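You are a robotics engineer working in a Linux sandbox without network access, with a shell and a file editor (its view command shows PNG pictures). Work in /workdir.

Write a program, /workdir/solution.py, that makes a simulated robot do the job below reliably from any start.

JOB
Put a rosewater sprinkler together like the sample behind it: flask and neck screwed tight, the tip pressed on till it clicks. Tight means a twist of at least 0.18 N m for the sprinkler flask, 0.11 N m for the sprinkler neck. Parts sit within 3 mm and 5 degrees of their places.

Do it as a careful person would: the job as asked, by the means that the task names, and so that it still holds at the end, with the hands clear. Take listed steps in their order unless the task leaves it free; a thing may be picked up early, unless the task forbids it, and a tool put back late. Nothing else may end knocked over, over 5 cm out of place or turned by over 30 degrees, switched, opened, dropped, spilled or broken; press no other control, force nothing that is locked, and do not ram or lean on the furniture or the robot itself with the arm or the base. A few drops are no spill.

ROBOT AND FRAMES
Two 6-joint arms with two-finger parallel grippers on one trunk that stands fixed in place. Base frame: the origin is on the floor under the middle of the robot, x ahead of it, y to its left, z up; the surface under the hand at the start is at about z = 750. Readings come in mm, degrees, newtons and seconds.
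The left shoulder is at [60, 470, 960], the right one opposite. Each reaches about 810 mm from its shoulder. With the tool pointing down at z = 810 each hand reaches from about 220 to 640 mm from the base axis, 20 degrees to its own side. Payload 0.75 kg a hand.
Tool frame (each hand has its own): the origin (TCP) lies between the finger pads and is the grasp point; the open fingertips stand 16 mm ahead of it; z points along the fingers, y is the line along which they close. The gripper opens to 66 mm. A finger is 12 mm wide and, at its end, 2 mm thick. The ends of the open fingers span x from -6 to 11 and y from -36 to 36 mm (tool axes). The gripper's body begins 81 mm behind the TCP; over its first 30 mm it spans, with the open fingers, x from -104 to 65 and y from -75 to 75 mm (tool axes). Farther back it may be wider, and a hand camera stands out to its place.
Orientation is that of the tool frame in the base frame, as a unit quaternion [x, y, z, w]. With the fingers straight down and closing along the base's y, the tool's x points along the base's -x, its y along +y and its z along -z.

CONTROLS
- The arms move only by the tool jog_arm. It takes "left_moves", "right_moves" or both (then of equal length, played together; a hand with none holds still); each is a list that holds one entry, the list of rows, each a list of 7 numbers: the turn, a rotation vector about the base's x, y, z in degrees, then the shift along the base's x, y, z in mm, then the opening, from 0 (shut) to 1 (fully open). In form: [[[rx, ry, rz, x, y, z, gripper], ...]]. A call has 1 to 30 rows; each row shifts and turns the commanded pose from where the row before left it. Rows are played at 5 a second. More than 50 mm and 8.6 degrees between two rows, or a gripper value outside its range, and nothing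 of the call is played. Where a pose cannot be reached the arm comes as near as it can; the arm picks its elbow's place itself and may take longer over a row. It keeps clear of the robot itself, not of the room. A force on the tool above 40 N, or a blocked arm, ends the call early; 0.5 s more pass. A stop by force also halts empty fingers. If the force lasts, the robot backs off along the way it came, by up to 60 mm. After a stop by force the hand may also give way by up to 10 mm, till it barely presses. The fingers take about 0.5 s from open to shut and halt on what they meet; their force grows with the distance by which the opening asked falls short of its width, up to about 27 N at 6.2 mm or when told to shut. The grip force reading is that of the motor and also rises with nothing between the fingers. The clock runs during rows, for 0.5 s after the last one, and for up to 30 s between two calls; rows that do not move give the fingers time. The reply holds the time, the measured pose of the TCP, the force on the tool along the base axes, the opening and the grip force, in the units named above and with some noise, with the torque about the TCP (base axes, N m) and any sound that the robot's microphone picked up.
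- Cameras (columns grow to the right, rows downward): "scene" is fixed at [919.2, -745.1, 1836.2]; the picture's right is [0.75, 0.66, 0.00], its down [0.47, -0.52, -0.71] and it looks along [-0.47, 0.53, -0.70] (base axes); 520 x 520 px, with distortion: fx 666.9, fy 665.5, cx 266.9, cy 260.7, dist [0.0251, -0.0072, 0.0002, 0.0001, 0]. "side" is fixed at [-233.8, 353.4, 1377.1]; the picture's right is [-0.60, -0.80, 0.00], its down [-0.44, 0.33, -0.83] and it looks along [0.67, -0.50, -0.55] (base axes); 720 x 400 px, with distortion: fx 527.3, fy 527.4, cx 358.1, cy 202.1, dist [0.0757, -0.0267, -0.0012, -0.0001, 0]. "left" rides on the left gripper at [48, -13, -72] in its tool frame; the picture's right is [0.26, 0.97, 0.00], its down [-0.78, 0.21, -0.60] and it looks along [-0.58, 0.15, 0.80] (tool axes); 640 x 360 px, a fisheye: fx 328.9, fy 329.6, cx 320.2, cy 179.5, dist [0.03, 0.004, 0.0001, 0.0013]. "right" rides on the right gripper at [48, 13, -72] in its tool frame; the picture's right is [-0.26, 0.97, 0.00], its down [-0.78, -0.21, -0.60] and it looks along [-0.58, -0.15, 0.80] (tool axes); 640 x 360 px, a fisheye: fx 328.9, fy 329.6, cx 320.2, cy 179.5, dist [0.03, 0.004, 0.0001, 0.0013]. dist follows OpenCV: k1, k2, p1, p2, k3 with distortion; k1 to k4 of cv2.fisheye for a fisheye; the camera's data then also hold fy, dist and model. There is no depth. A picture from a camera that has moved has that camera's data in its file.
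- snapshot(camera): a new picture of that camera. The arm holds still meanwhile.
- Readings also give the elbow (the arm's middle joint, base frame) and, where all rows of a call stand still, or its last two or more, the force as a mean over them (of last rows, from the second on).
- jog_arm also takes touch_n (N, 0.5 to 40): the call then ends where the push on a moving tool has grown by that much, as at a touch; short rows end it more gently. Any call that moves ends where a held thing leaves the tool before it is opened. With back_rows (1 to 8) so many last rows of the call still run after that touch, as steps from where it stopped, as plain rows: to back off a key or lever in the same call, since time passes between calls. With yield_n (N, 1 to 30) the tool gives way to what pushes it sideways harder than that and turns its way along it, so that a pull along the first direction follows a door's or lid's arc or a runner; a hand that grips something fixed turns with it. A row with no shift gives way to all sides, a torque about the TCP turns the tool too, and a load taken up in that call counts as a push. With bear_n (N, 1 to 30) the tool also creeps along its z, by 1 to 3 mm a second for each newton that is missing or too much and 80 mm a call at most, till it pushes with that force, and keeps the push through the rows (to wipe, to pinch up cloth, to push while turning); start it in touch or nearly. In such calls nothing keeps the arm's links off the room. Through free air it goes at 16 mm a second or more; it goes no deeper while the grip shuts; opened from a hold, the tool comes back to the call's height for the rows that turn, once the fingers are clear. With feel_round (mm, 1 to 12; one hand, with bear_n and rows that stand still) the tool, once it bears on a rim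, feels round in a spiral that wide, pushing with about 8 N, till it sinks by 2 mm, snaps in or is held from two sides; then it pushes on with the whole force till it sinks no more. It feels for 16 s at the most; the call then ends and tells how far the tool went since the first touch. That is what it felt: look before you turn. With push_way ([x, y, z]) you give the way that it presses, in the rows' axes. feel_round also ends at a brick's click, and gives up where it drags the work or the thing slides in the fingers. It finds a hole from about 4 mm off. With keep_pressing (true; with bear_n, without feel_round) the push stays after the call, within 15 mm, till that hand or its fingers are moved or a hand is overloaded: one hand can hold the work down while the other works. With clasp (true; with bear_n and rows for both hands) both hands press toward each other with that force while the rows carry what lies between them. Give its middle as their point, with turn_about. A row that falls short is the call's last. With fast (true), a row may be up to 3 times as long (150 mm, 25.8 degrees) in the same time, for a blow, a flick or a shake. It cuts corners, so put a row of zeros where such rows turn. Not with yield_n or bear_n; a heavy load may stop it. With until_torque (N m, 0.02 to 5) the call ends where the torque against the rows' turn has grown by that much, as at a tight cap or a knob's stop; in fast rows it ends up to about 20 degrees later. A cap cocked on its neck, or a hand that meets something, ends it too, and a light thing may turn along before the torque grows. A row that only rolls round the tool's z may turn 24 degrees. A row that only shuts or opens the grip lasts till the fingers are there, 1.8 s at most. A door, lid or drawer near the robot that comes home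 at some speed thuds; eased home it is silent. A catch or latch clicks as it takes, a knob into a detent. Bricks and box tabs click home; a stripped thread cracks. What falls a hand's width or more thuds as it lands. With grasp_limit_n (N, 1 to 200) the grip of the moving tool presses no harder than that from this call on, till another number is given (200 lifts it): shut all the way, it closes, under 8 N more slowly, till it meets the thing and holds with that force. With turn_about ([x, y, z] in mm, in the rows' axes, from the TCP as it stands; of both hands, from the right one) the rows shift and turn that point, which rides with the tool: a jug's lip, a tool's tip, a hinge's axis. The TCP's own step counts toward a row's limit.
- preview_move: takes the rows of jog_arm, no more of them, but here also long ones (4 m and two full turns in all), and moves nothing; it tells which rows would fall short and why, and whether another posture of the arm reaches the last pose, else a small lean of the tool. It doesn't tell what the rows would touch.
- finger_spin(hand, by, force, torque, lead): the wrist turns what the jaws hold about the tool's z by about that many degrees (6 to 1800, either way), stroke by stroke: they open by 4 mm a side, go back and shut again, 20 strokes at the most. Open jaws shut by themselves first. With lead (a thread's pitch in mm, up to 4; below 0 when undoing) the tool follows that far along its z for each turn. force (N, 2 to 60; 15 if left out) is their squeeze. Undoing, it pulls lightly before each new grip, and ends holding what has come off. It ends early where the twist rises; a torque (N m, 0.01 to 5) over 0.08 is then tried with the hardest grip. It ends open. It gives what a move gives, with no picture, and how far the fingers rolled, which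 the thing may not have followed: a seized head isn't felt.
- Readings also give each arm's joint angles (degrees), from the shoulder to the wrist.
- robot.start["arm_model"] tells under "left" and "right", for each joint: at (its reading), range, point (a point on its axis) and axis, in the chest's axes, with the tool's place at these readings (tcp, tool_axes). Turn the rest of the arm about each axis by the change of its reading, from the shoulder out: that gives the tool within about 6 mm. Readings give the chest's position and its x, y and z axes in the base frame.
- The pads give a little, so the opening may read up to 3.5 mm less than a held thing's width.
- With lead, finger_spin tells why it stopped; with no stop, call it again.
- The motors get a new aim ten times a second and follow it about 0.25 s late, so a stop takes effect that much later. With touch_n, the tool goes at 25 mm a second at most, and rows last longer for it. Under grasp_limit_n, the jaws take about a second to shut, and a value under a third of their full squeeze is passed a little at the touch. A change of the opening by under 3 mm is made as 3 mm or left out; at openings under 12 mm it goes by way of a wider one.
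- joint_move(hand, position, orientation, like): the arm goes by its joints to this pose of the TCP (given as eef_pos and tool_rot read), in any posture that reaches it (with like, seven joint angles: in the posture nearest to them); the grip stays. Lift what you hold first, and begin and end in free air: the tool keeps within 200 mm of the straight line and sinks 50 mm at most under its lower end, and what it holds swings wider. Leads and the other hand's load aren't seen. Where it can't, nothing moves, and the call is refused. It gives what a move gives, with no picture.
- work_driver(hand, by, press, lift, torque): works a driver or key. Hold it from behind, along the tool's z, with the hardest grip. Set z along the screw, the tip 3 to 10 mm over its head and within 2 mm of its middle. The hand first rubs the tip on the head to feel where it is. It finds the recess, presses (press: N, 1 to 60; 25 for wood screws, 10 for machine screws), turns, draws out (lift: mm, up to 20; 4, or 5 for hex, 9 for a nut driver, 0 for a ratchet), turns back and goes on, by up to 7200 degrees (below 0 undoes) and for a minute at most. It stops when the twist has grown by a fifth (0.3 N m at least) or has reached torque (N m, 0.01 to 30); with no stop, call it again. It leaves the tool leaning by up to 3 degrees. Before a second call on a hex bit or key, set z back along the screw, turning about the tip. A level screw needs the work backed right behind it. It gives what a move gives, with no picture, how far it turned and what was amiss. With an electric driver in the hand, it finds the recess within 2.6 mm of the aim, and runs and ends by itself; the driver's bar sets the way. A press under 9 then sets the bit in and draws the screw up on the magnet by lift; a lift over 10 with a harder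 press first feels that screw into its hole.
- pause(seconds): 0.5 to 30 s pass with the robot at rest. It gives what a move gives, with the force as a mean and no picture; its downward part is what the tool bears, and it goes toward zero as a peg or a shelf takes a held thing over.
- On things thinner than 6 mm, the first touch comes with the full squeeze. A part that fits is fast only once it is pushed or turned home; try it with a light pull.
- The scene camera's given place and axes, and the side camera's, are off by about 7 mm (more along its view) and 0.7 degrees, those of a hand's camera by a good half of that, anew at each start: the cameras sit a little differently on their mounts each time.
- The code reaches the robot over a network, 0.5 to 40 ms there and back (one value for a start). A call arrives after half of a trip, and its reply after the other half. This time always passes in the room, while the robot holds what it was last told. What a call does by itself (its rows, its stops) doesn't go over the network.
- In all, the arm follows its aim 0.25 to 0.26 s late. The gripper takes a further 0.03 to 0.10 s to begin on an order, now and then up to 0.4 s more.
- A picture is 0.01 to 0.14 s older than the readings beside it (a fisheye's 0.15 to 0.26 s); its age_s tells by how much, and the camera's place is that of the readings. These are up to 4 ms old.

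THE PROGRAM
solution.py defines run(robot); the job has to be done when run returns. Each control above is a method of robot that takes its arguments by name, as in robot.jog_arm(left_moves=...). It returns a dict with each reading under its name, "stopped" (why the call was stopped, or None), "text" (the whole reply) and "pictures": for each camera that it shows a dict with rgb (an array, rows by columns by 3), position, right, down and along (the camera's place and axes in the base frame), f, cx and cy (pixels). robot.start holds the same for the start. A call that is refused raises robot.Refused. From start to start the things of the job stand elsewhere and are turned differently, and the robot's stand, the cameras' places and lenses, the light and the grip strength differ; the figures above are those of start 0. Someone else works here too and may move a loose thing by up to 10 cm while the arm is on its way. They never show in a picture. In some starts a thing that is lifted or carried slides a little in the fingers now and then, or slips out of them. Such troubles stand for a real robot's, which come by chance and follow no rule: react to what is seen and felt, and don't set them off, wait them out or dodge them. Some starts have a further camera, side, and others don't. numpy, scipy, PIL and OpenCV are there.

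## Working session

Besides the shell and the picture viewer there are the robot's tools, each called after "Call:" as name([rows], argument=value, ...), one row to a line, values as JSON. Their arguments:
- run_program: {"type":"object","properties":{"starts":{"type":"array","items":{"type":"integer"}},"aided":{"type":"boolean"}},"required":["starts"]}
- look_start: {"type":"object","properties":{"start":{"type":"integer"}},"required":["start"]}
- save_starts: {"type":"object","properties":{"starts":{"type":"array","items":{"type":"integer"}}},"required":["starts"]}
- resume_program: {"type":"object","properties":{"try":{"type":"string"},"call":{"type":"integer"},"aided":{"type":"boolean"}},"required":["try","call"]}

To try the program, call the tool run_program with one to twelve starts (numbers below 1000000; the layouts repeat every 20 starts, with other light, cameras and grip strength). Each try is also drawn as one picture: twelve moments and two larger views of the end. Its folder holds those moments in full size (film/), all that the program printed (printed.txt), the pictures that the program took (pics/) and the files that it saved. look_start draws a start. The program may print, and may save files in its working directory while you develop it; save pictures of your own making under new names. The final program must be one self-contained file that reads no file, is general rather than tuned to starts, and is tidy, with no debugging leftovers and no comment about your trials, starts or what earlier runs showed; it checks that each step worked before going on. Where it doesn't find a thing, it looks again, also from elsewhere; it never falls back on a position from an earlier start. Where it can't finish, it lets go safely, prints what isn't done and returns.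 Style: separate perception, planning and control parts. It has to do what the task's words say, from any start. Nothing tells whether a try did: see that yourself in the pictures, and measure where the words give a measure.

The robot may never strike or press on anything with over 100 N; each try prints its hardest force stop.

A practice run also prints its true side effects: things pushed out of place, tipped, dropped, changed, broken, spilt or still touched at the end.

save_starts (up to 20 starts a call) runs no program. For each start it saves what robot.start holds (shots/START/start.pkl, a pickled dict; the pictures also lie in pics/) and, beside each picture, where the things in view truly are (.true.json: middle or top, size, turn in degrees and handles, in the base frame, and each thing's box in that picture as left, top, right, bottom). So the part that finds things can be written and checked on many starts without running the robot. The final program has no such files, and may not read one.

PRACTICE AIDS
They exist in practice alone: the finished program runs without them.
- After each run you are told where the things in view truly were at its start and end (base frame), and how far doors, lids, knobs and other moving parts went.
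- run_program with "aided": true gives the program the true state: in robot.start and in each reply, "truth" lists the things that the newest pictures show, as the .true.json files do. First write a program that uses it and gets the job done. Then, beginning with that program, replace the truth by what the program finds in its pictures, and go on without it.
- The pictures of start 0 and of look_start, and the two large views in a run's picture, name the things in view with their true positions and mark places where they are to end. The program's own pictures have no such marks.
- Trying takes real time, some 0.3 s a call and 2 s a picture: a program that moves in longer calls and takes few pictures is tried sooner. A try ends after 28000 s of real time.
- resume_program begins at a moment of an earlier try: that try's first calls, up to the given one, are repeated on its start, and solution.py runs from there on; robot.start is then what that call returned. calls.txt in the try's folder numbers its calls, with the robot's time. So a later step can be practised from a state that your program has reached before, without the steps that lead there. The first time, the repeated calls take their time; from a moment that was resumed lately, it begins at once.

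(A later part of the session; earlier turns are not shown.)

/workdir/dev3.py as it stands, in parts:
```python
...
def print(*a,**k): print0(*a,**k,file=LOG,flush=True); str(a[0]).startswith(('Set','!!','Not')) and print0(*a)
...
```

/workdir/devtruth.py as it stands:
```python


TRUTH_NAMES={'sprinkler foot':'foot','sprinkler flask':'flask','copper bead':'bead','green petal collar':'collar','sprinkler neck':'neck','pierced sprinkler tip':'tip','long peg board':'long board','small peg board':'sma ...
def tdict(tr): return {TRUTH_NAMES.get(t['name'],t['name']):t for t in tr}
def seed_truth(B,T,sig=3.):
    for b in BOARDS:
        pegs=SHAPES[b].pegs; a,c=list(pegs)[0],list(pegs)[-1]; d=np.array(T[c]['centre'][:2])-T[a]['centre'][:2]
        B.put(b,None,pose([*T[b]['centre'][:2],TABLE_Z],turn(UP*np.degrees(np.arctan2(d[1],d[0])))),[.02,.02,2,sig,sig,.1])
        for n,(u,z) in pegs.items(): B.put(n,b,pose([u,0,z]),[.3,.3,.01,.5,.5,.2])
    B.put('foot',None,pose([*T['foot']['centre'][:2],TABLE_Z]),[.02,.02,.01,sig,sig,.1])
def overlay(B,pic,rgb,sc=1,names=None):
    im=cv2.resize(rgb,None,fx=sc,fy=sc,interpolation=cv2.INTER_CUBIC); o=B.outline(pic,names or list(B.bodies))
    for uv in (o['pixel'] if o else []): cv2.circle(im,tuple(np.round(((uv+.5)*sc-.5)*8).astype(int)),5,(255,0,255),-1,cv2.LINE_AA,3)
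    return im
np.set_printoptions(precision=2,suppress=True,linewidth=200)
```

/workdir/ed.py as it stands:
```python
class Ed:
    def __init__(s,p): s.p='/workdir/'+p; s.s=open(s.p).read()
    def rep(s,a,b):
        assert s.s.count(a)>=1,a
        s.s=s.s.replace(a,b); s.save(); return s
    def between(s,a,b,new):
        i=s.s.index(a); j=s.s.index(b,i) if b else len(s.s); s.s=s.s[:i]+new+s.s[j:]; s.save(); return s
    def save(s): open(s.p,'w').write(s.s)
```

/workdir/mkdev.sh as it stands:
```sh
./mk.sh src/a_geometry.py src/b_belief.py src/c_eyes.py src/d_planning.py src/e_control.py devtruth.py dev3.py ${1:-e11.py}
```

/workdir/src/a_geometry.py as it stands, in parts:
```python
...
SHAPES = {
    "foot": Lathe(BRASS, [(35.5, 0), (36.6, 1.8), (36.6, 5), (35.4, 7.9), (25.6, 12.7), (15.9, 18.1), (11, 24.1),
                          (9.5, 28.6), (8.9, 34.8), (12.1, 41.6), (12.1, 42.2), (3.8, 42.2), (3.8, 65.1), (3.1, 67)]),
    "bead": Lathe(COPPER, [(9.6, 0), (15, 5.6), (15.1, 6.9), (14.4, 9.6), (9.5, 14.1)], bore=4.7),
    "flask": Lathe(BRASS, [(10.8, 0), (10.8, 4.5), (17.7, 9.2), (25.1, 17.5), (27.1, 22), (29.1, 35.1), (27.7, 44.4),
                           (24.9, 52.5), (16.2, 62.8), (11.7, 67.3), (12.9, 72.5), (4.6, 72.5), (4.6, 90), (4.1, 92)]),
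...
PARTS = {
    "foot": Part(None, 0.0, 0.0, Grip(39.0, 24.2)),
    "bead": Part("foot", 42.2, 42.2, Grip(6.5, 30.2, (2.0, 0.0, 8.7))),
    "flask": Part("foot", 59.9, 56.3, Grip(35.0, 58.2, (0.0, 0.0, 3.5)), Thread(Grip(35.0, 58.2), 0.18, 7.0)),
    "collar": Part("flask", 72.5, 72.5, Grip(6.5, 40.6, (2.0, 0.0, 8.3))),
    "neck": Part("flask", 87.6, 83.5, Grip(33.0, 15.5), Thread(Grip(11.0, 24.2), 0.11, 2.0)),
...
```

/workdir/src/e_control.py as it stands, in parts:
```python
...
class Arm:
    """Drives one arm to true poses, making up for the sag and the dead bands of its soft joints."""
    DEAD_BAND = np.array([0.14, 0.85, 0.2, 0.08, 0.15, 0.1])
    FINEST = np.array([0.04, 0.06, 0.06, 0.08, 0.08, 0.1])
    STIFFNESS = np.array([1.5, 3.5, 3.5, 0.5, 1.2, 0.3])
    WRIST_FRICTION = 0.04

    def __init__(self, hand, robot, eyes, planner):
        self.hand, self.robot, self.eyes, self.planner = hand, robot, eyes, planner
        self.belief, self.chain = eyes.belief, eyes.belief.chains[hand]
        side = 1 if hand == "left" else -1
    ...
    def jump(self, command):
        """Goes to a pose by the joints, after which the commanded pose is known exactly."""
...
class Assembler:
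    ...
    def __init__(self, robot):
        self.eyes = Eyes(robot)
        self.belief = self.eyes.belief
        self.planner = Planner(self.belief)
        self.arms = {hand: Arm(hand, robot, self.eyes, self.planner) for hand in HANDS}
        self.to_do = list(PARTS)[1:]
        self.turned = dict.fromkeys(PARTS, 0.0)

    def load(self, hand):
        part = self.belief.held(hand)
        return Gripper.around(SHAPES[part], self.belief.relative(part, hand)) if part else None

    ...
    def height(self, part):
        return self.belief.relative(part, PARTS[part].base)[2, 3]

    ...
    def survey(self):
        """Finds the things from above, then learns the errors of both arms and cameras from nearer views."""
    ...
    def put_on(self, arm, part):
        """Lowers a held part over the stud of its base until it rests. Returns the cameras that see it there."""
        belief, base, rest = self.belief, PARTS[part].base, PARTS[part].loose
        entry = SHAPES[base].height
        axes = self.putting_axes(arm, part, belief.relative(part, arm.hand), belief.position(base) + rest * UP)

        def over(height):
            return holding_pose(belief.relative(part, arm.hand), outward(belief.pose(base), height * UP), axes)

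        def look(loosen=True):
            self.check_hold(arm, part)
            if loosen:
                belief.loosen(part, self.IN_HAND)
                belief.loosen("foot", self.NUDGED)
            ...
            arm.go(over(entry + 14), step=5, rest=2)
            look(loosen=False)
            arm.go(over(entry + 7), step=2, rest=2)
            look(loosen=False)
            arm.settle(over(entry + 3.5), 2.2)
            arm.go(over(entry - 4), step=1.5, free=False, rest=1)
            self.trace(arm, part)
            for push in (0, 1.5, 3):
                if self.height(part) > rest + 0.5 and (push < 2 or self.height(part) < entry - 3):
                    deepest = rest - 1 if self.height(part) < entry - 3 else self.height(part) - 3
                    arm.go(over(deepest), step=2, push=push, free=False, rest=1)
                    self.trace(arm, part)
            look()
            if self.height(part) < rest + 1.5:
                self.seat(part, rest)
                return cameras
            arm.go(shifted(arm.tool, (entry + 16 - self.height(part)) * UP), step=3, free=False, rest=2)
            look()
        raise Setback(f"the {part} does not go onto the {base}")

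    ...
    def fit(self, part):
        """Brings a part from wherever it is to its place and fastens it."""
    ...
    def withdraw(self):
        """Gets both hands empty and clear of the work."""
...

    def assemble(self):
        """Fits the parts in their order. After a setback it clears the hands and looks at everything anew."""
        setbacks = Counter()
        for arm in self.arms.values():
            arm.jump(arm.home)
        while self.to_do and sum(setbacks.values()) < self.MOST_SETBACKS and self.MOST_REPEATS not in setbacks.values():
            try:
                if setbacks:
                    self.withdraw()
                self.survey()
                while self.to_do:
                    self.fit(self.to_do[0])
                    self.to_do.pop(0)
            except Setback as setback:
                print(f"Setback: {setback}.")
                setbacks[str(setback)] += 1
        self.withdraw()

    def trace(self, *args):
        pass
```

```bash
cd /workdir && export OMP_NUM_THREADS=1 && cat > t33.py <<'EOF'
import pickle,numpy as np
np.set_printoptions(precision=2,suppress=True,linewidth=220)
rows=pickle.load(open('moves.pkl','rb'))
by={}
for r in rows:
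    if r['free'] and r['c1'] is not None: by.setdefault((r['run'],r['hand']),[]).append(r)
for k,L in by.items():
    s=''
    for j in range(5):
        X=[];Y=[]
        for r in L:
            d=(r['j1']-r['j0'])[j]; last=(r['want']-r['prev'])[j]
            if abs(d)>0.2 and d*last>0 and abs(last)>0.05:
                q=np.radians(r['j1']); X.append([np.sign(d),1,np.sin(q[1]),np.sin(q[1]+q[2]),r['held']=='flask']); Y.append((r['c1']-r['j1'])[j])
        if len(Y)>12:
            X=np.array(X,float);Y=np.array(Y); c=np.linalg.lstsq(X,Y,rcond=None)[0]; s+=' | j%d n%d band %.2f rms %.2f'%(j,len(Y),c[0],(Y-X@c).std())
    print(k,s)
EOF
python t33.py
```

```text
('039_start12', 'left')  | j0 n22 band 0.20 rms 0.10 | j1 n99 band 0.81 rms 0.19 | j2 n93 band 0.49 rms 0.32 | j3 n38 band 0.07 rms 0.24 | j4 n117 band 0.16 rms 0.28
('039_start12', 'right')  | j0 n21 band 0.08 rms 0.10 | j1 n21 band 0.31 rms 0.12 | j2 n21 band 0.30 rms 0.16 | j3 n19 band 0.15 rms 0.12 | j4 n21 band 0.25 rms 0.21
('039_start5', 'left')  | j0 n29 band 0.10 rms 0.13 | j1 n48 band 0.75 rms 0.25 | j2 n43 band 0.37 rms 0.26 | j3 n30 band 0.16 rms 0.18 | j4 n51 band 0.23 rms 0.21
('039_start5', 'right')  | j0 n25 band 0.17 rms 0.15 | j1 n87 band 0.77 rms 0.22 | j2 n88 band 0.40 rms 0.31 | j3 n31 band 0.16 rms 0.18 | j4 n101 band 0.25 rms 0.27
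('039_start13', 'left')  | j0 n25 band 0.07 rms 0.11 | j1 n64 band 0.78 rms 0.21 | j2 n72 band 0.41 rms 0.29 | j3 n21 band 0.12 rms 0.23 | j4 n80 band 0.11 rms 0.28
('039_start13', 'right')  | j0 n22 band 0.13 rms 0.14 | j1 n50 band 0.81 rms 0.21 | j2 n50 band 0.28 rms 0.27 | j3 n29 band 0.18 rms 0.25 | j4 n59 band 0.12 rms 0.26
('039_start10', 'left')  | j0 n23 band 0.10 rms 0.15 | j1 n37 band 0.72 rms 0.22 | j2 n40 band 0.29 rms 0.22 | j3 n24 band 0.14 rms 0.27 | j4 n41 band 0.16 rms 0.16
('039_start10', 'right')  | j0 n26 band 0.11 rms 0.10 | j1 n78 band 0.74 rms 0.19 | j2 n82 band 0.48 rms 0.31 | j3 n30 band 0.14 rms 0.14 | j4 n91 band 0.24 rms 0.26
('039_start14', 'left')  | j0 n21 band 0.14 rms 0.19 | j1 n35 band 0.68 rms 0.20 | j2 n34 band 0.43 rms 0.29 | j3 n21 band 0.15 rms 0.23 | j4 n43 band 0.17 rms 0.25
('039_start14', 'right')  | j0 n25 band 0.14 rms 0.17 | j1 n79 band 0.76 rms 0.18 | j2 n89 band 0.40 rms 0.31 | j3 n30 band 0.17 rms 0.21 | j4 n108 band 0.21 rms 0.26
```

```bash
cd /workdir && export OMP_NUM_THREADS=1 && cp -r src src_v3 && cat > p6.py <<'EOF'
from ed import Ed
e=Ed('src/e_control.py')
e.rep("DEAD_BAND = np.array([0.14, 0.85, 0.2, 0.08, 0.15, 0.1])","DEAD_BAND = np.array([0.13, 0.8, 0.38, 0.12, 0.19, 0.1])")
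e.rep("""        entry = SHAPES[base].height
        axes = self.putting_axes""","""        entry = SHAPES[base].height
        allowance = 1.5 if PARTS[part].home < rest else 5.0
        axes = self.putting_axes""")
e.rep("if self.height(part) > rest + 0.5 and (push < 2","if self.height(part) > rest + allowance / 3 and (push < 2")
e.rep("if self.height(part) < rest + 1.5:","if self.height(part) < rest + allowance:")
e.between("    def assemble(self):","    def trace(self",'''    def assemble(self):
        """Fits the parts in their order. After a setback it clears the hands and looks at everything anew."""
        setbacks = Counter()
        for arm in self.arms.values():
            arm.jump(arm.home)
        while self.to_do and sum(setbacks.values()) < self.MOST_SETBACKS and self.MOST_REPEATS not in setbacks.values():
            try:
                if setbacks:
                    self.withdraw()
                self.survey()
                while self.to_do:
                    self.fit(self.to_do[0])
                    self.to_do.pop(0)
            except self.troubles as setback:
                print(f"Setback: {setback}.")
                setbacks[str(setback)] += 1
        for _ in range(3):
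            try:
                return self.withdraw()
            except self.troubles as setback:
                print(f"Setback while withdrawing: {setback}.")

''')
e.rep("""        self.to_do = list(PARTS)[1:]
""","""        self.troubles = (Setback, robot.Refused, np.linalg.LinAlgError)
        self.to_do = list(PARTS)[1:]
""")
EOF
python p6.py && ./mkdev.sh && python -c "import solution"
```

```text
(no output)
```

Call:
run_program(starts=[9,16,17,18,19,12], aided=true)

```text
start 9: the program ran to its end; ended at 861 s after 500 calls; force stops 0; side effects: none; picture: runs/040_start9/film.png
truly, at the start (base frame, mm): sprinkler foot middle [402.0, 141.0, 783.0], turned 70.0 degrees; copper bead middle [401.0, -61.0, 777.0], turned 81.0 degrees; green petal collar middle [391.0, 270.0, 775.0], turned 92.0 degrees; sprinkler flask middle [389.0, 360.0, 808.0], turned 92.0 degrees; sprinkler neck middle [391.0, -120.0, 811.0], turned 81.0 degrees; pierced sprinkler tip middle [410.0, -1.0, 776.0], turned 81.0 degrees; long peg board middle [401.0, -61.0, 764.0], turned -99.0 degrees; water jug middle [350.0, -300.0, 855.0], turned -70.0 degrees; sample sprinkler middle [573.0, 327.0, 879.0], turned 113.0 degrees; small peg board middle [390.0, 315.0, 764.0], turned -88.0 degrees; sample sign middle [526.0, 193.0, 769.0], turned -104.0 degrees; red and green broom middle [715.0, 29.0, 774.0], turned 16.0 degrees; white paper wrapper middle [671.0, 322.0, 751.0], its own corners [[675.0, 297.0, 750.0], [694.0, 333.0, 750.0], [667.0, 347.0, 750.0], [649.0, 312.0, 750.0]], 100% lying open; black oil bottle middle [563.0, 616.0, 772.0], turned 58.0 degrees; lid middle [521.0, 643.0, 772.0], turned 58.0 degrees
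truly, at the end (base frame, mm): sprinkler foot middle [309.0, 112.0, 783.0], turned 62.0 degrees; copper bead middle [309.0, 112.0, 799.0], turned 97.0 degrees; green petal collar middle [308.0, 112.0, 883.0], turned 21.0 degrees; sprinkler flask middle [309.0, 112.0, 852.0], turned 88.0 degrees; sprinkler neck middle [309.0, 112.0, 938.0], turned 67.0 degrees; pierced sprinkler tip middle [309.0, 112.0, 993.0], turned 99.0 degrees; water jug middle [350.0, -300.0, 855.0], turned -70.0 degrees; small peg board middle [389.0, 315.0, 764.0], turned -88.0 degrees; sample sprinkler middle [573.0, 327.0, 879.0], turned 113.0 degrees; long peg board middle [400.0, -59.0, 764.0], turned -100.0 degrees; sample sign middle [526.0, 193.0, 769.0], turned -104.0 degrees
Setback: the foot is not where it was.
!! slid bead [ 0.5 -0.  -0.9] 3deg #112
!! left: [] 587s

start 16: the program ran to its end; ended at 989 s after 581 calls; force stops 0; side effects: none; picture: runs/040_start16/film.png
truly, at the start (base frame, mm): sprinkler foot middle [458.0, 61.0, 783.0], turned 88.0 degrees; copper bead middle [395.0, -84.0, 777.0], turned 88.0 degrees; green petal collar middle [448.0, 202.0, 775.0], turned 101.0 degrees; sprinkler flask middle [431.0, 291.0, 808.0], turned 101.0 degrees; sprinkler neck middle [393.0, -144.0, 811.0], turned 88.0 degrees; pierced sprinkler tip middle [397.0, -24.0, 776.0], turned 88.0 degrees; small peg board middle [439.0, 246.0, 764.0], turned -79.0 degrees; long peg board middle [395.0, -84.0, 764.0], turned -92.0 degrees; sample sprinkler middle [619.0, 196.0, 879.0], turned 102.0 degrees; water jug middle [400.0, -350.0, 855.0], turned -70.0 degrees; sample sign middle [549.0, 85.0, 769.0], turned -102.0 degrees
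truly, at the end (base frame, mm): sprinkler foot middle [309.0, 77.0, 783.0], turned 18.0 degrees; copper bead middle [309.0, 77.0, 799.0], turned -154.0 degrees; green petal collar middle [309.0, 77.0, 883.0], turned 110.0 degrees; sprinkler flask middle [309.0, 77.0, 852.0], turned 74.0 degrees; sprinkler neck middle [309.0, 77.0, 938.0], turned -140.0 degrees; pierced sprinkler tip middle [309.0, 76.0, 993.0], turned 11.0 degrees; water jug middle [400.0, -350.0, 855.0], turned -70.0 degrees; small peg board middle [438.0, 246.0, 764.0], turned -78.0 degrees; long peg board middle [393.0, -86.0, 764.0], turned -92.0 degrees
!! slid neck [ 5.7 -0.  14.5] 13deg #285
!! slid neck [3.3 0.1 8.1] 13deg #290
Setback: the left arm was stopped: stopped in row 8 (left hand): the held thing left the tool; the commanded pose is now the measured one.
!! left: [] 662s

start 17: the program ran to its end; ended at 810 s after 511 calls; force stops 0; side effects: none; picture: runs/040_start17/film.png
truly, at the start (base frame, mm): sprinkler foot middle [497.0, 49.0, 783.0], turned 70.0 degrees; copper bead middle [458.0, -159.0, 777.0], turned 66.0 degrees; green petal collar middle [369.0, 140.0, 775.0], turned 92.0 degrees; sprinkler flask middle [365.0, 230.0, 808.0], turned 92.0 degrees; sprinkler neck middle [433.0, -214.0, 811.0], turned 66.0 degrees; pierced sprinkler tip middle [483.0, -104.0, 776.0], turned 66.0 degrees; small peg board middle [367.0, 185.0, 764.0], turned -88.0 degrees; sample sprinkler middle [591.0, 266.0, 879.0], turned 57.0 degrees; long peg board middle [458.0, -159.0, 764.0], turned -114.0 degrees; water jug middle [450.0, -400.0, 855.0], turned -70.0 degrees; sample sign middle [691.0, 58.0, 769.0], turned -75.0 degrees
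truly, at the end (base frame, mm): sprinkler foot middle [361.0, -58.0, 783.0], turned 39.0 degrees; copper bead middle [361.0, -58.0, 799.0], turned -153.0 degrees; green petal collar middle [361.0, -57.0, 883.0], turned 92.0 degrees; sprinkler flask middle [361.0, -58.0, 852.0], turned -4.0 degrees; sprinkler neck middle [361.0, -58.0, 938.0], turned 43.0 degrees; pierced sprinkler tip middle [361.0, -58.0, 993.0], turned 59.0 degrees; water jug middle [450.0, -400.0, 855.0], turned -70.0 degrees; small peg board middle [366.0, 186.0, 764.0], turned -87.0 degrees; long peg board middle [459.0, -158.0, 764.0], turned -114.0 degrees; sample sprinkler middle [591.0, 266.0, 879.0], turned 57.0 degrees
!! left: [] 547s

start 18: the program ran to its end; ended at 800 s after 510 calls; force stops 0; side effects: none; picture: runs/040_start18/film.png
truly, at the start (base frame, mm): sprinkler foot middle [428.0, -50.0, 783.0], turned 82.0 degrees; copper bead middle [381.0, -225.0, 777.0], turned 109.0 degrees; green petal collar middle [417.0, 71.0, 775.0], turned 89.0 degrees; sprinkler flask middle [419.0, 161.0, 808.0], turned 89.0 degrees; sprinkler neck middle [401.0, -281.0, 811.0], turned 109.0 degrees; pierced sprinkler tip middle [362.0, -168.0, 776.0], turned 109.0 degrees; small peg board middle [418.0, 116.0, 764.0], turned -91.0 degrees; sample sign middle [550.0, 56.0, 769.0], turned -89.0 degrees; long peg board middle [381.0, -225.0, 764.0], turned -71.0 degrees; sample sprinkler middle [651.0, 107.0, 879.0], turned 62.0 degrees; water jug middle [400.0, -450.0, 855.0], turned -70.0 degrees
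truly, at the end (base frame, mm): sprinkler foot middle [346.0, -41.0, 783.0], turned 38.0 degrees; copper bead middle [346.0, -40.0, 799.0], turned -143.0 degrees; green petal collar middle [346.0, -41.0, 883.0], turned 68.0 degrees; sprinkler flask middle [346.0, -41.0, 852.0], turned -17.0 degrees; sprinkler neck middle [346.0, -41.0, 938.0], turned 54.0 degrees; pierced sprinkler tip middle [346.0, -41.0, 993.0], turned 140.0 degrees; water jug middle [400.0, -450.0, 855.0], turned -70.0 degrees; long peg board middle [382.0, -225.0, 764.0], turned -71.0 degrees; small peg board middle [417.0, 116.0, 764.0], turned -91.0 degrees
!! left: [] 559s

start 19: the program ran to its end; ended at 843 s after 562 calls; force stops 0; side effects: none; picture: runs/040_start19/film.png
truly, at the start (base frame, mm): sprinkler foot middle [457.0, 54.0, 783.0], turned 103.0 degrees; copper bead middle [347.0, -123.0, 777.0], turned 77.0 degrees; green petal collar middle [440.0, 173.0, 775.0], turned 99.0 degrees; sprinkler flask middle [426.0, 262.0, 808.0], turned 99.0 degrees; sprinkler neck middle [334.0, -181.0, 811.0], turned 77.0 degrees; pierced sprinkler tip middle [361.0, -64.0, 776.0], turned 77.0 degrees; small peg board middle [433.0, 217.0, 764.0], turned -81.0 degrees; long peg board middle [347.0, -123.0, 764.0], turned -103.0 degrees; sample sign middle [549.0, 170.0, 769.0], turned -76.0 degrees; water jug middle [400.0, -350.0, 855.0], turned -70.0 degrees; sample sprinkler middle [604.0, 304.0, 879.0], turned 99.0 degrees
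truly, at the end (base frame, mm): sprinkler foot middle [334.0, 54.0, 783.0], turned 115.0 degrees; copper bead middle [334.0, 55.0, 799.0], turned -168.0 degrees; green petal collar middle [334.0, 54.0, 883.0], turned 105.0 degrees; sprinkler flask middle [334.0, 54.0, 852.0], turned 48.0 degrees; sprinkler neck middle [334.0, 54.0, 938.0], turned 124.0 degrees; pierced sprinkler tip middle [334.0, 55.0, 993.0], turned 68.0 degrees; water jug middle [400.0, -350.0, 855.0], turned -70.0 degrees; small peg board middle [433.0, 217.0, 764.0], turned -81.0 degrees; long peg board middle [348.0, -122.0, 764.0], turned -103.0 degrees; sample sprinkler middle [604.0, 304.0, 879.0], turned 99.0 degrees; sample sign middle [549.0, 170.0, 769.0], turned -76.0 degrees
!! left: [] 581s

start 12: the program ran to its end; ended at 828 s after 579 calls; force stops 0; side effects: none; picture: runs/040_start12/film.png
truly, at the start (base frame, mm): sprinkler foot middle [447.0, 109.0, 783.0], turned 72.0 degrees; copper bead middle [399.0, -76.0, 777.0], turned 102.0 degrees; green petal collar middle [331.0, 132.0, 775.0], turned 93.0 degrees; sprinkler flask middle [326.0, 222.0, 808.0], turned 93.0 degrees; sprinkler neck middle [411.0, -135.0, 811.0], turned 102.0 degrees; pierced sprinkler tip middle [386.0, -18.0, 776.0], turned 102.0 degrees; long peg board middle [399.0, -76.0, 764.0], turned -78.0 degrees; water jug middle [400.0, -300.0, 855.0], turned -70.0 degrees; small peg board middle [328.0, 177.0, 764.0], turned -87.0 degrees; sample sign middle [472.0, 297.0, 769.0], turned -65.0 degrees; sample sprinkler middle [636.0, 330.0, 879.0], turned 123.0 degrees
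truly, at the end (base frame, mm): sprinkler foot middle [437.0, 115.0, 783.0], turned -7.0 degrees; copper bead middle [437.0, 114.0, 799.0], turned 41.0 degrees; green petal collar middle [437.0, 114.0, 883.0], turned -10.0 degrees; sprinkler flask middle [437.0, 115.0, 852.0], turned -67.0 degrees; sprinkler neck middle [437.0, 115.0, 938.0], turned 43.0 degrees; pierced sprinkler tip middle [437.0, 115.0, 993.0], turned 98.0 degrees; water jug middle [400.0, -300.0, 855.0], turned -70.0 degrees; small peg board middle [328.0, 177.0, 764.0], turned -87.0 degrees; sample sign middle [472.0, 297.0, 769.0], turned -65.0 degrees; long peg board middle [396.0, -73.0, 764.0], turned -79.0 degrees
!! slid neck [ 7.4  0.1 10.2] 0deg #329
!! left: [] 625s
```

```bash
cd /workdir && python sm.py 040 | cut -c1-260 | head -60
```

```text
9 
      MOVED #34 foot [402.0, 141.0, 783.0] [312.0, 110.0, 783.0] -2.0 0 hand [ 2.  3. 58.]
    | 
      Setback: the foot is not where it was.
    | 
      !! slid bead [ 0.5 -0.  -0.9] 3deg #112
    | bead n7 t0 z792 | flas n6 t0 z806 18deg 0.32/10 | coll n7 t0 z878 | neck n5 t0 z889 17deg 0.18/14 | 
      MOVED #487 tip [309.0, 112.0, 998.0] [309.0, 112.0, 993.0] 0.0 1 hand [3. 0. 6.]
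    | tip n5 t0 z979 | 
      !! left: [] 587s
12 bead n9 t0 z792 | flas n14 t0 z806 19deg 0.28/11 | coll n21 t0 z878 | 
      !! slid neck [ 7.4  0.1 10.2] 0deg #329
    | 
      MOVED #464 foot [445.0, 118.0, 784.0] [442.0, 115.0, 784.0] -8.0 0 hand [ -3.  -3. 124.]
    | 
      MOVED #464 bead [445.0, 118.0, 799.0] [441.0, 114.0, 799.0] -8.0 0 hand [ -3.  -3. 109.]
    | 
      MOVED #464 collar [444.0, 118.0, 884.0] [441.0, 114.0, 884.0] -8.0 0 hand [-2. -3. 24.]
    | 
      MOVED #464 flask [445.0, 118.0, 852.0] [442.0, 115.0, 852.0] -8.0 0 hand [-3. -3. 56.]
    | 
      MOVED #464 neck [444.0, 119.0, 939.0] [441.0, 115.0, 939.0] -8.0 0 hand [ -2.  -4. -31.]
    | neck n5 t0 z889 20deg 0.17/26 | tip n7 t0 z979 | 
      !! left: [] 625s
16 bead n7 t0 z792 | flas n6 t0 z806 18deg 0.28/10 | coll n7 t0 z878 | 
      !! slid neck [ 5.7 -0.  14.5] 13deg #285
    | 
      !! slid neck [3.3 0.1 8.1] 13deg #290
    | neck n5 t0 z889 32deg 0.20/13 | 
      !#451 heard: thud | stopped in row 8 (left hand): the held thing left the tool; the commanded pose is now the measured one
    | 
      Setback: the left arm was stopped: stopped in row 8 (left hand): the held thing left the tool; the commanded pose is now the measured one.
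    | 
      MOVED #567 tip [309.0, 76.0, 998.0] [309.0, 76.0, 993.0] 0.0 5 hand [10.  8.  1.]
    | tip n21 t4 z978 | 
      !! left: [] 662s
17 bead n8 t0 z792 | flas n7 t0 z806 20deg 0.29/11 | coll n7 t0 z878 | neck n13 t0 z889 15deg 0.17/10 | 
      MOVED #495 tip [361.0, -58.0, 998.0] [361.0, -58.0, 993.0] 0.0 2 hand [ 2. -0.  6.]
    | tip n6 t2 z979 | 
      !! left: [] 547s
18 bead n7 t0 z792 | flas n6 t0 z806 35deg 0.27/13 | coll n7 t0 z878 | neck n5 t0 z889 16deg 0.18/13 | 
      MOVED #496 tip [346.0, -41.0, 998.0] [346.0, -41.0, 993.0] 0.0 1 hand [-3. -0. 11.]
    | tip n5 t1 z979 | 
      !! left: [] 559s
19 bead n7 t0 z792 | flas n7 t0 z806 25deg 0.24/19 | coll n7 t0 z878 | neck n5 t0 z889 19deg 0.17/19 | tip n7 t2 z979 | 
      !! left: [] 581s
```

View /workdir/runs/040_start16/film.png

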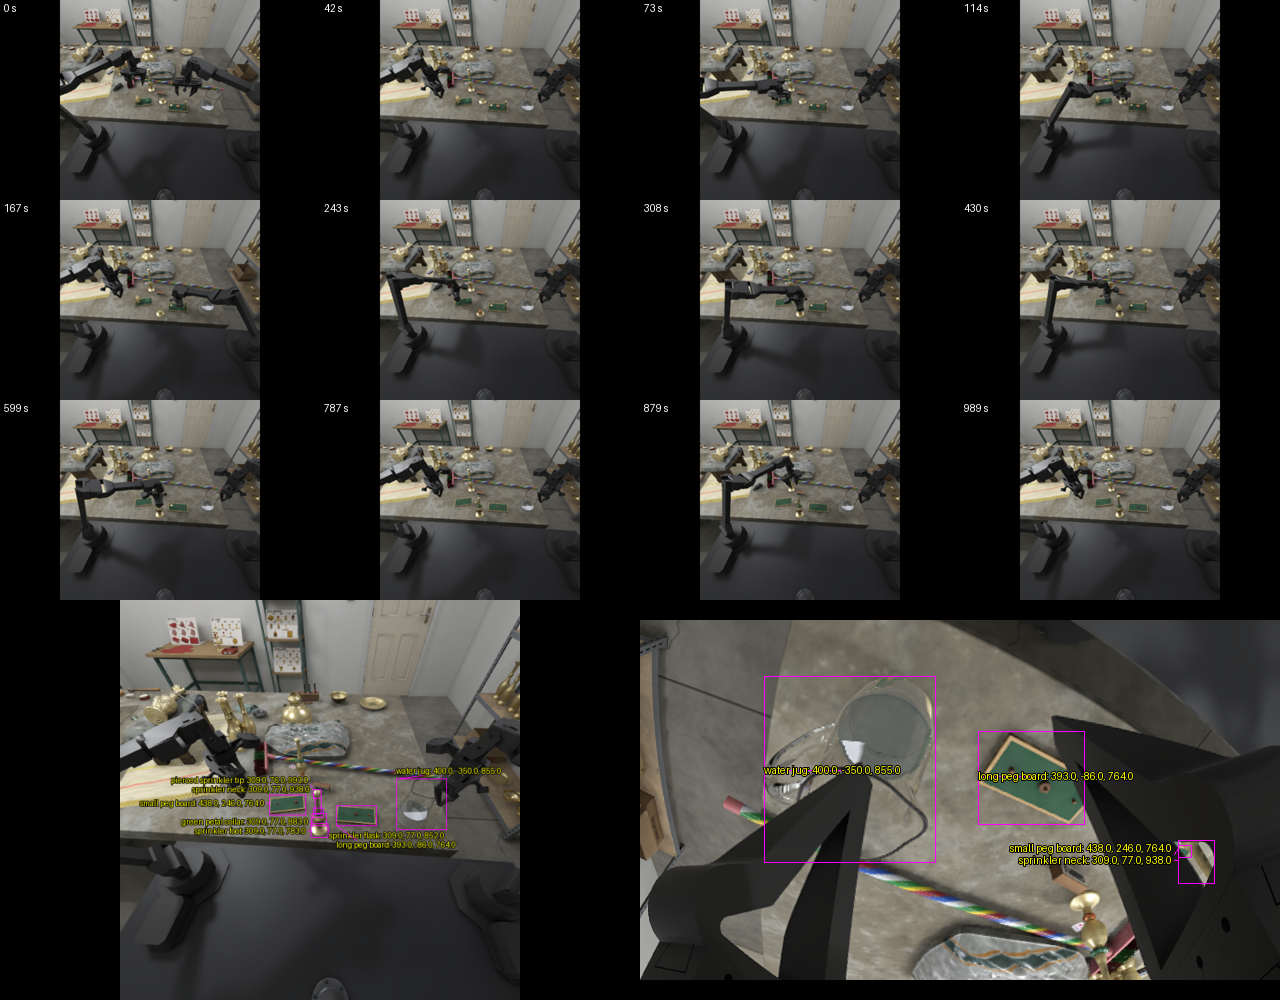

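```bash
cd /workdir && grep -v "head pan" runs/040_start16/dev.txt | awk '/#451/{f=1} f' | grep -v "^  look .* \[" | cut -c1-200 | tail -62; for s in 17 19 18 12 9; do echo $s; grep "^     tip" runs/040_start$s/dev.txt | tail -6 | cut -c1-170; done
```

```text
  look 112 #478 l smal:0.42 coll:0.16 flas:0.36 samp:0.24 long:0.29 neck:0.30 
  look 113 #481 l smal:0.51 samp:0.19 long:0.38 
  look 114 #484 l smal:0.41 coll:0.22 flas:0.37 samp:0.23 long:0.32 neck:0.35 tip:0.21 
  look 115 #487 l smal:0.53 flas:0.19 foot:0.31 samp:0.21 tip:0.30 
  look 116 #489 l smal:0.51 flas:0.29 long:0.27 tip:0.24 
     tip #489 rel [ 112.52   38.14 -133.52] tilt 66.2 z 847.4 roll -2.8 lag -0.1 F [4.0, -4.5, -3.1] Tz -0.03 gap 26.1 FOUND None [[  0.6    0.69   0.4 ]
 [429.22 113.92 756.69]] T y-150 t66 z743 fy18
== take tip #489
  look 117 #493 l flas:0.36 foot:0.23 long:0.48 fing:0.47 
  look 118 #495 l flas:0.37 foot:0.22 long:0.47 neck:0.43 fing:0.47 
  look 119 #497 l flas:0.40 foot:0.21 long:0.45 neck:0.41 fing:0.49 
  look 120 #499 l foot:0.29 long:0.46 neck:0.46 fing:0.51 
  look 121 #501 l foot:0.31 long:0.43 neck:0.36 fing:0.52 
  look 122 #503 l foot:0.26 long:0.42 neck:0.36 tip:0.37 fing:0.54 
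  look 123 #505 l flas:0.28 foot:0.27 long:0.41 tip:0.31 fing:0.56 
  look 124 #507 l foot:0.28 long:0.39 tip:0.37 fing:0.56 
  look 125 #509 l foot:0.28 long:0.36 tip:0.39 fing:0.54 
  look 126 #511 l smal:0.52 foot:0.27 long:0.33 tip:0.36 fing:0.51 
== put_on left tip #517
  look 130 #523 r smal:0.45 coll:0.24 flas:0.50 samp:0.25 neck:0.48 tip:0.31 fing:0.61 
     tip #523 rel [  0.1    1.59 126.2 ] tilt 2.5 z 1037.9 roll 70.5 lag -0.1 F [-1.5, 1.3, -0.8] Tz 0.02 gap 25.8 T y10 t8 z1013 fy18
  look 132 #526 r smal:0.45 coll:0.25 flas:0.49 samp:0.23 neck:0.48 tip:0.29 fing:0.60 
     tip #526 rel [ -0.13   0.03 114.36] tilt 0.5 z 1026.2 roll 66.7 lag -0.4 F [11.5, -8.8, 0.8] Tz -0.12 gap 25.8 T y11 t6 z1001 fy18
  look 134 #529 r smal:0.45 coll:0.21 flas:0.49 samp:0.23 neck:0.47 tip:0.30 fing:0.58 
     tip #529 rel [  0.41  -0.72 108.08] tilt 0.4 z 1019.9 roll 65.6 lag -0.7 F [1.9, -0.8, 2.2] Tz -0.14 gap 25.8 T y11 t6 z995 fy18
     tip #531 rel [-0.2  -0.55 99.28] tilt 1.2 z 1010.9 roll 63.3 lag -0.4 F [6.2, -3.0, 11.5] Tz -0.17 gap 25.8 T y11 t6 z987 fy18
     tip #532 rel [-0.02 -0.79 99.3 ] tilt 0.7 z 1011.0 roll 63.5 lag -0.3 F [-4.1, 5.4, 4.0] Tz 0.14 gap 25.8 T y11 t7 z987 fy18
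     tip #533 rel [ 0.   -0.96 99.33] tilt 0.7 z 1011.0 roll 63.6 lag -0.3 F [0.6, 1.4, 8.7] Tz 0.0 gap 25.8 T y11 t7 z987 fy18
  look 136 #535 r smal:0.45 coll:0.25 flas:0.50 samp:0.25 neck:0.50 tip:0.37 fing:0.56 
     tip #535 rel [-0.64 -0.41 99.49] tilt 0.6 z 1011.1 roll 63.6 lag -0.3 F [0.6, 1.4, 8.7] Tz 0.0 gap 25.8 T y11 t7 z987 fy18
  look 138 #538 r smal:0.46 coll:0.23 flas:0.51 samp:0.27 neck:0.49 tip:0.28 fing:0.60 
     tip #538 rel [ -2.1   -0.19 113.37] tilt 0.9 z 1024.7 roll 65.3 lag -0.0 F [0.6, -1.0, -4.5] Tz 0.14 gap 25.8 T y10 t7 z1001 fy18
  look 140 #541 r smal:0.45 coll:0.25 flas:0.50 samp:0.23 neck:0.48 tip:0.34 fing:0.59 
     tip #541 rel [ -1.43   0.77 112.03] tilt 0.6 z 1023.4 roll 64.7 lag -0.3 F [10.5, -9.3, 1.3] Tz -0.09 gap 25.8 T y11 t6 z999 fy18
  look 142 #544 r smal:0.45 coll:0.24 flas:0.51 samp:0.24 neck:0.48 tip:0.36 fing:0.58 
     tip #544 rel [ -0.54   0.53 106.02] tilt 0.4 z 1017.5 roll 63.4 lag -0.3 F [1.4, -0.9, 1.7] Tz -0.15 gap 25.8 T y11 t6 z992 fy18
     tip #546 rel [ 0.31 -0.08 99.73] tilt 0.8 z 1011.1 roll 61.6 lag -0.2 F [7.9, -4.3, 8.4] Tz -0.14 gap 25.8 T y11 t5 z987 fy18
     tip #547 rel [ 0.43 -0.19 99.88] tilt 0.6 z 1011.2 roll 62.0 lag -0.2 F [-8.1, 7.4, 0.2] Tz 0.14 gap 25.8 T y11 t5 z987 fy18
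     tip #548 rel [ 0.43 -0.18 99.74] tilt 0.8 z 1011.0 roll 61.9 lag -0.0 F [3.8, 0.1, 10.0] Tz -0.06 gap 25.8 T y11 t5 z987 fy18
  look 144 #550 r smal:0.44 coll:0.23 flas:0.48 samp:0.24 neck:0.49 tip:0.39 fing:0.55 
     tip #550 rel [-0.16  0.02 99.66] tilt 0.9 z 1011.1 roll 61.9 lag -0.0 F [3.8, 0.1, 10.0] Tz -0.06 gap 25.8 T y11 t5 z987 fy18
  look 146 #553 r smal:0.45 coll:0.25 flas:0.50 samp:0.24 neck:0.48 tip:0.35 fing:0.59 
     tip #553 rel [ -1.08   0.63 115.48] tilt 0.8 z 1026.8 roll 63.9 lag -0.2 F [1.0, -0.7, -4.8] Tz 0.15 gap 25.8 T y11 t5 z1003 fy18
  look 148 #556 r smal:0.46 coll:0.25 flas:0.50 samp:0.26 neck:0.48 tip:0.29 fing:0.59 
     tip #556 rel [ -1.64  -0.08 111.76] tilt 0.8 z 1023.1 roll 63.5 lag -0.4 F [9.9, -6.5, 0.6] Tz -0.12 gap 25.8 T y11 t5 z999 fy18
  look 150 #559 r smal:0.46 coll:0.26 flas:0.50 samp:0.25 neck:0.48 tip:0.35 fing:0.59 
     tip #559 rel [ -0.44  -0.24 108.38] tilt 0.4 z 1019.8 roll 62.6 lag -0.8 F [1.9, -0.7, 2.0] Tz -0.12 gap 25.8 T y11 t5 z995 fy18
     tip #561 rel [ 0.02 -1.32 96.97] tilt 0.5 z 1008.3 roll 60.4 lag -0.4 F [5.5, -4.4, 5.2] Tz -0.13 gap 25.8 T y11 t4 z984 fy18
     tip #562 rel [ 0.12 -1.33 96.95] tilt 0.7 z 1008.3 roll 60.2 lag -0.2 F [-2.7, 1.3, 2.0] Tz 0.14 gap 25.8 T y11 t4 z984 fy18
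     tip #563 rel [ 0.18 -1.34 96.43] tilt 0.7 z 1007.8 roll 60.1 lag -0.0 F [3.4, -3.0, 9.0] Tz -0.17 gap 25.8 T y11 t4 z983 fy18
  look 152 #565 r smal:0.45 coll:0.23 flas:0.51 samp:0.24 neck:0.51 tip:0.37 fing:0.56 
     tip #565 rel [-0.28 -1.13 96.18] tilt 0.4 z 1007.7 roll 60.1 lag -0.0 F [3.4, -3.0, 9.0] Tz -0.17 gap 25.8 T y11 t4 z983 fy18
== press_home tip left #565
     tip #566 rel [-0.  0. 96.] tilt 0.0 z 1006.5 roll 60.1 lag -0.4 F [2.5, -1.7, 11.9] Tz -0.09 gap 25.8 6 T y11 t4 z982 fy18
   MOVED #567 tip [309.0, 76.0, 998.0] [309.0, 76.0, 993.0] 0.0 5 hand [10.  8.  1.]
   !#567 heard: snap
     tip #567 rel [-0.  0. 96.] tilt 0.0 z 1002.4 roll 59.6 lag -0.2 F [4.8, -3.9, 16.2] Tz -0.07 gap 25.8 9 T y11 t5 z978 fy18
  look 153 #572 l coll:0.26 flas:0.24 foot:0.53 long:0.41 neck:0.40 tip:0.31 fing:0.38 
  look 154 #573 r smal:0.46 coll:0.23 flas:0.51 samp:0.25 neck:0.53 tip:0.31 fing:0.60 
     tip #573 rel [-0.11 -0.3  90.38] tilt 0.3 z 1041.3 roll 64.1 lag -0.3 F [1.6, -3.1, -3.8] Tz 0.07 gap 51.6 FITTED T y11 t4 z978 fy18
== withdraw #573
!! left: [] 662s
17
     tip #490 rel [ 0.34  0.63 96.64] tilt 0.5 z 1011.4 roll 1.5 lag 0.4 F [4.3, 6.0, 6.3] Tz 0.0 gap 26.0 T y59 t2 z985 fy39
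     tip #491 rel [ 0.08  0.49 96.32] tilt 0.5 z 1011.1 roll 1.5 lag 0.6 F [2.7, 2.7, 5.9] Tz -0.01 gap 26.0 T y59 t1 z985 fy39
     tip #493 rel [ 0.26  0.27 96.7 ] tilt 0.5 z 1011.5 roll 1.5 lag 0.5 F [2.7, 2.7, 5.9] Tz -0.01 gap 26.0 T y59 t2 z985 fy39
     tip #494 rel [-0.  0. 96.] tilt 0.0 z 1010.4 roll 1.5 lag 0.2 F [1.3, 0.7, 10.4] Tz 0.0 gap 26.0 6 T y59 t2 z984 fy39
     tip #495 rel [-0.  0. 96.] tilt 0.0 z 1005.2 roll 1.4 lag 0.3 F [1.5, 0.4, 12.2] Tz 0.0 gap 26.0 9 T y59 t2 z978 fy39
     tip #501 rel [ 0.03  0.02 90.14] tilt 0.1 z 1038.4 roll 59.7 lag 0.2 F [-0.2, 4.3, -0.9] Tz -0.06 gap 64.6 FITTED T y59 t2 z979 fy39
19
     tip #543 rel [ 0.48  1.25 96.06] tilt 0.5 z 1011.8 roll -1.2 lag 0.1 F [-2.0, -6.5, 3.7] Tz 0.01 gap 26.3 T y67 t7 z983 fy115
     tip #544 rel [ 0.  0. 96.] tilt 0.0 z 1009.3 roll -1.2 lag 0.1 F [-1.1, -2.0, 10.6] Tz 0.01 gap 26.3 6 T y67 t7 z981 fy115
     tip #545 rel [ 0.  0. 96.] tilt 0.0 z 1008.9 roll -1.3 lag 0.2 F [1.6, 1.8, 17.8] Tz -0.02 gap 26.3 9 T y67 t8 z981 fy115
     tip #546 rel [ 0.  0. 96.] tilt 0.0 z 1009.0 roll -1.2 lag 0.2 F [3.2, 3.9, 22.2] Tz 0.0 gap 26.2 11 T y67 t8 z980 fy115
     tip #547 rel [ 0.  0. 96.] tilt 0.0 z 1004.4 roll -1.3 lag 0.2 F [1.0, 0.7, 19.7] Tz 0.02 gap 26.3 13 T y68 t3 z978 fy115
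     tip #553 rel [-0.07  0.19 90.44] tilt 0.1 z 1045.1 roll 39.2 lag -0.9 F [1.5, -0.7, 0.3] Tz -0.01 gap 48.5 FITTED T y68 t2 z979 fy115
18
     tip #491 rel [ -0.02  -0.14 103.91] tilt 0.1 z 1020.1 roll -1.4 lag -0.2 F [2.5, 3.8, 1.9] Tz 0.01 gap 26.3 T y140 t1 z992 fy38
     tip #492 rel [ 0.63  0.32 96.05] tilt 0.2 z 1012.2 roll -1.4 lag -0.4 F [1.6, 2.3, 7.4] Tz 0.02 gap 26.3 T y140 t1 z985 fy38
     tip #494 rel [ 0.39  0.35 96.26] tilt 0.5 z 1012.4 roll -1.5 lag -0.3 F [1.6, 2.3, 7.4] Tz 0.02 gap 26.3 T y140 t1 z985 fy38
     tip #495 rel [ 0.  0. 96.] tilt 0.0 z 1010.9 roll -1.6 lag 0.1 F [1.1, 1.7, 10.8] Tz 0.03 gap 26.3 6 T y140 t1 z983 fy38
     tip #496 rel [ 0.  0. 96.] tilt 0.0 z 1006.3 roll -1.6 lag 0.2 F [1.5, 3.0, 14.8] Tz 0.06 gap 26.3 9 T y140 t1 z979 fy38
     tip #502 rel [ 0.03  0.03 89.73] tilt 0.1 z 1038.6 roll 59.7 lag 0.3 F [-0.3, 3.4, 0.1] Tz 0.04 gap 65.2 FITTED T y140 t1 z979 fy38
12
     tip #561 rel [ 0.76  0.31 96.  ] tilt 0.4 z 1012.3 roll -1.2 lag 0.4 F [-0.5, 0.6, 6.2] Tz 0.0 gap 26.2 T y98 t1 z985 fy-7
     tip #563 rel [ 0.33 -0.21 96.01] tilt 0.3 z 1012.3 roll -1.2 lag 0.4 F [-0.5, 0.6, 6.2] Tz 0.0 gap 26.2 T y98 t1 z985 fy-7
     tip #564 rel [-0.  0. 96.] tilt 0.0 z 1010.6 roll -1.2 lag 0.4 F [5.1, -4.8, 12.5] Tz 0.01 gap 26.2 6 T y98 t1 z983 fy-7
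     tip #565 rel [-0.  0. 96.] tilt 0.0 z 1009.7 roll -1.1 lag 0.4 F [5.8, -4.5, 15.9] Tz -0.01 gap 26.2 9 T y98 t2 z982 fy-7
     tip #566 rel [-0.  0. 96.] tilt 0.0 z 1006.0 roll -1.2 lag 0.4 F [4.7, -4.2, 17.8] Tz 0.0 gap 26.2 11 T y98 t0 z979 fy-7
     tip #572 rel [-0.04  0.06 89.4 ] tilt 0.0 z 1037.2 roll -1.0 lag 0.3 F [-8.6, 8.4, -4.9] Tz 0.01 gap 52.1 FITTED T y98 t0 z979 fy-7
9
     tip #481 rel [ -0.8   -1.17 105.21] tilt 0.3 z 1021.5 roll -0.9 lag 0.1 F [0.2, -0.4, 3.2] Tz 0.05 gap 26.0 T y99 t1 z994 fy62
     tip #483 rel [ 0.78  0.06 96.07] tilt 0.3 z 1012.3 roll -1.2 lag 0.3 F [0.1, -0.5, 6.0] Tz 0.0 gap 26.0 T y99 t1 z985 fy62
     tip #485 rel [ 0.4  -0.45 96.18] tilt 0.3 z 1012.5 roll -1.2 lag 0.3 F [0.1, -0.5, 6.0] Tz 0.0 gap 26.0 T y99 t1 z985 fy62
     tip #486 rel [ 0.  0. 96.] tilt 0.0 z 1010.6 roll -1.2 lag 0.4 F [2.5, -2.8, 11.0] Tz -0.02 gap 26.0 6 T y99 t1 z983 fy62
     tip #487 rel [ 0.  0. 96.] tilt 0.0 z 1005.8 roll -0.9 lag 0.1 F [1.7, -1.6, 11.9] Tz 0.02 gap 26.0 9 T y99 t1 z979 fy62
     tip #493 rel [-0.04 -0.02 89.55] tilt 0.0 z 1038.2 roll -0.9 lag 0.5 F [0.1, -1.2, -4.2] Tz -0.01 gap 52.0 FITTED T y99 t0 z979 fy62
```

```bash
cd /workdir && python - <<'EOF'
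import pickle
L=pickle.load(open('runs/040_start16/log.pkl','rb'))
for i in (565,567,573):
    print(L[i][0],{k:v for k,v in L[i][1].items() if 'moves' not in k})
    for t in L[i][2].get('truth',[]):
        if 'tip' in t['name'] or 'neck' in t['name']: print(t)
EOF
sed -n 560,575p runs/040_start16/calls.txt | cut -c1-200; grep "^     tip" runs/040_start19/dev.txt | cut -c1-170; cat devtruth.py | head -30
```

```text
snapshot {'camera': 'right'}
{'name': 'sprinkler neck', 'centre': [309.0, 77.0, 938.0], 'size': [24.0, 24.0, 99.0], 'yaw': -140.0, 'tilt': 0, 'foot_top_z': [889.0, 988.0]}
{'name': 'pierced sprinkler tip', 'centre': [309.0, 76.0, 999.0], 'size': [28.0, 28.0, 28.0], 'yaw': 11.0, 'tilt': 4, 'foot_top_z': [983.0, 1014.0]}
jog_arm {}
{'name': 'sprinkler neck', 'centre': [309.0, 77.0, 938.0], 'size': [24.0, 24.0, 99.0], 'yaw': -140.0, 'tilt': 0, 'foot_top_z': [889.0, 988.0]}
{'name': 'pierced sprinkler tip', 'centre': [309.0, 76.0, 993.0], 'size': [28.0, 28.0, 28.0], 'yaw': 11.0, 'tilt': 5, 'foot_top_z': [978.0, 1009.0]}
snapshot {'camera': 'right'}
{'name': 'sprinkler neck', 'centre': [309.0, 77.0, 938.0], 'size': [24.0, 24.0, 99.0], 'yaw': -140.0, 'tilt': 0, 'foot_top_z': [889.0, 988.0]}
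{'name': 'pierced sprinkler tip', 'centre': [309.0, 76.0, 993.0], 'size': [28.0, 28.0, 28.0], 'yaw': 11.0, 'tilt': 4, 'foot_top_z': [978.0, 1009.0]}
560 953.4 s jog_arm
561 955.2 s jog_arm
562 956.3 s jog_arm
563 957.4 s jog_arm
564 957.5 s snapshot
565 958.3 s snapshot
566 959.5 s jog_arm
567 960.4 s jog_arm
568 961.4 s jog_arm
569 963.3 s jog_arm
570 964.4 s jog_arm
571 965.8 s jog_arm
572 965.8 s snapshot
573 966.1 s snapshot
574 967.3 s jog_arm
575 968.8 s jog_arm
     tip #530 rel [ -1.07   2.03 127.14] tilt 0.6 z 1042.7 roll -1.0 lag -0.1 F [-2.6, -1.8, -0.4] Tz 0.02 gap 26.3 T y67 t1 z1016 fy115
     tip #533 rel [  1.18  -0.38 111.41] tilt 0.2 z 1027.0 roll -1.2 lag -0.1 F [6.9, 12.5, 2.0] Tz -0.04 gap 26.3 T y66 t2 z1000 fy115
     tip #536 rel [  1.71  -0.03 105.78] tilt 0.5 z 1021.3 roll -1.3 lag 0.2 F [0.8, 1.5, 1.7] Tz 0.0 gap 26.3 T y66 t2 z994 fy115
     tip #539 rel [ 0.12  1.66 98.74] tilt 0.7 z 1014.3 roll -1.2 lag 0.1 F [5.5, 9.2, 3.9] Tz 0.01 gap 26.3 T y67 t2 z987 fy115
     tip #540 rel [ 0.47  0.97 97.69] tilt 0.5 z 1013.3 roll -1.2 lag 0.2 F [-1.3, -2.5, 1.6] Tz 0.02 gap 26.3 T y67 t7 z985 fy115
     tip #541 rel [ 0.59  1.12 96.25] tilt 0.4 z 1011.8 roll -1.2 lag 0.1 F [-2.0, -6.5, 3.7] Tz 0.01 gap 26.3 T y67 t7 z983 fy115
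     tip #543 rel [ 0.48  1.25 96.06] tilt 0.5 z 1011.8 roll -1.2 lag 0.1 F [-2.0, -6.5, 3.7] Tz 0.01 gap 26.3 T y67 t7 z983 fy115
     tip #544 rel [ 0.  0. 96.] tilt 0.0 z 1009.3 roll -1.2 lag 0.1 F [-1.1, -2.0, 10.6] Tz 0.01 gap 26.3 6 T y67 t7 z981 fy115
     tip #545 rel [ 0.  0. 96.] tilt 0.0 z 1008.9 roll -1.3 lag 0.2 F [1.6, 1.8, 17.8] Tz -0.02 gap 26.3 9 T y67 t8 z981 fy115
     tip #546 rel [ 0.  0. 96.] tilt 0.0 z 1009.0 roll -1.2 lag 0.2 F [3.2, 3.9, 22.2] Tz 0.0 gap 26.2 11 T y67 t8 z980 fy115
     tip #547 rel [ 0.  0. 96.] tilt 0.0 z 1004.4 roll -1.3 lag 0.2 F [1.0, 0.7, 19.7] Tz 0.02 gap 26.3 13 T y68 t3 z978 fy115
     tip #553 rel [-0.07  0.19 90.44] tilt 0.1 z 1045.1 roll 39.2 lag -0.9 F [1.5, -0.7, 0.3] Tz -0.01 gap 48.5 FITTED T y68 t2 z979 fy115


TRUTH_NAMES={'sprinkler foot':'foot','sprinkler flask':'flask','copper bead':'bead','green petal collar':'collar','sprinkler neck':'neck','pierced sprinkler tip':'tip','long peg board':'long board','small peg board':'small board','sample sprinkler':'sample','sample sign':'sign','water jug':'jug'}
def tdict(tr): return {TRUTH_NAMES.get(t['name'],t['name']):t for t in tr}
def seed_truth(B,T,sig=3.):
    for b in BOARDS:
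        pegs=SHAPES[b].pegs; a,c=list(pegs)[0],list(pegs)[-1]; d=np.array(T[c]['centre'][:2])-T[a]['centre'][:2]
        B.put(b,None,pose([*T[b]['centre'][:2],TABLE_Z],turn(UP*np.degrees(np.arctan2(d[1],d[0])))),[.02,.02,2,sig,sig,.1])
        for n,(u,z) in pegs.items(): B.put(n,b,pose([u,0,z]),[.3,.3,.01,.5,.5,.2])
    B.put('foot',None,pose([*T['foot']['centre'][:2],TABLE_Z]),[.02,.02,.01,sig,sig,.1])
def overlay(B,pic,rgb,sc=1,names=None):
    im=cv2.resize(rgb,None,fx=sc,fy=sc,interpolation=cv2.INTER_CUBIC); o=B.outline(pic,names or list(B.bodies))
    for uv in (o['pixel'] if o else []): cv2.circle(im,tuple(np.round(((uv+.5)*sc-.5)*8).astype(int)),5,(255,0,255),-1,cv2.LINE_AA,3)
    return im
np.set_printoptions(precision=2,suppress=True,linewidth=200)
```

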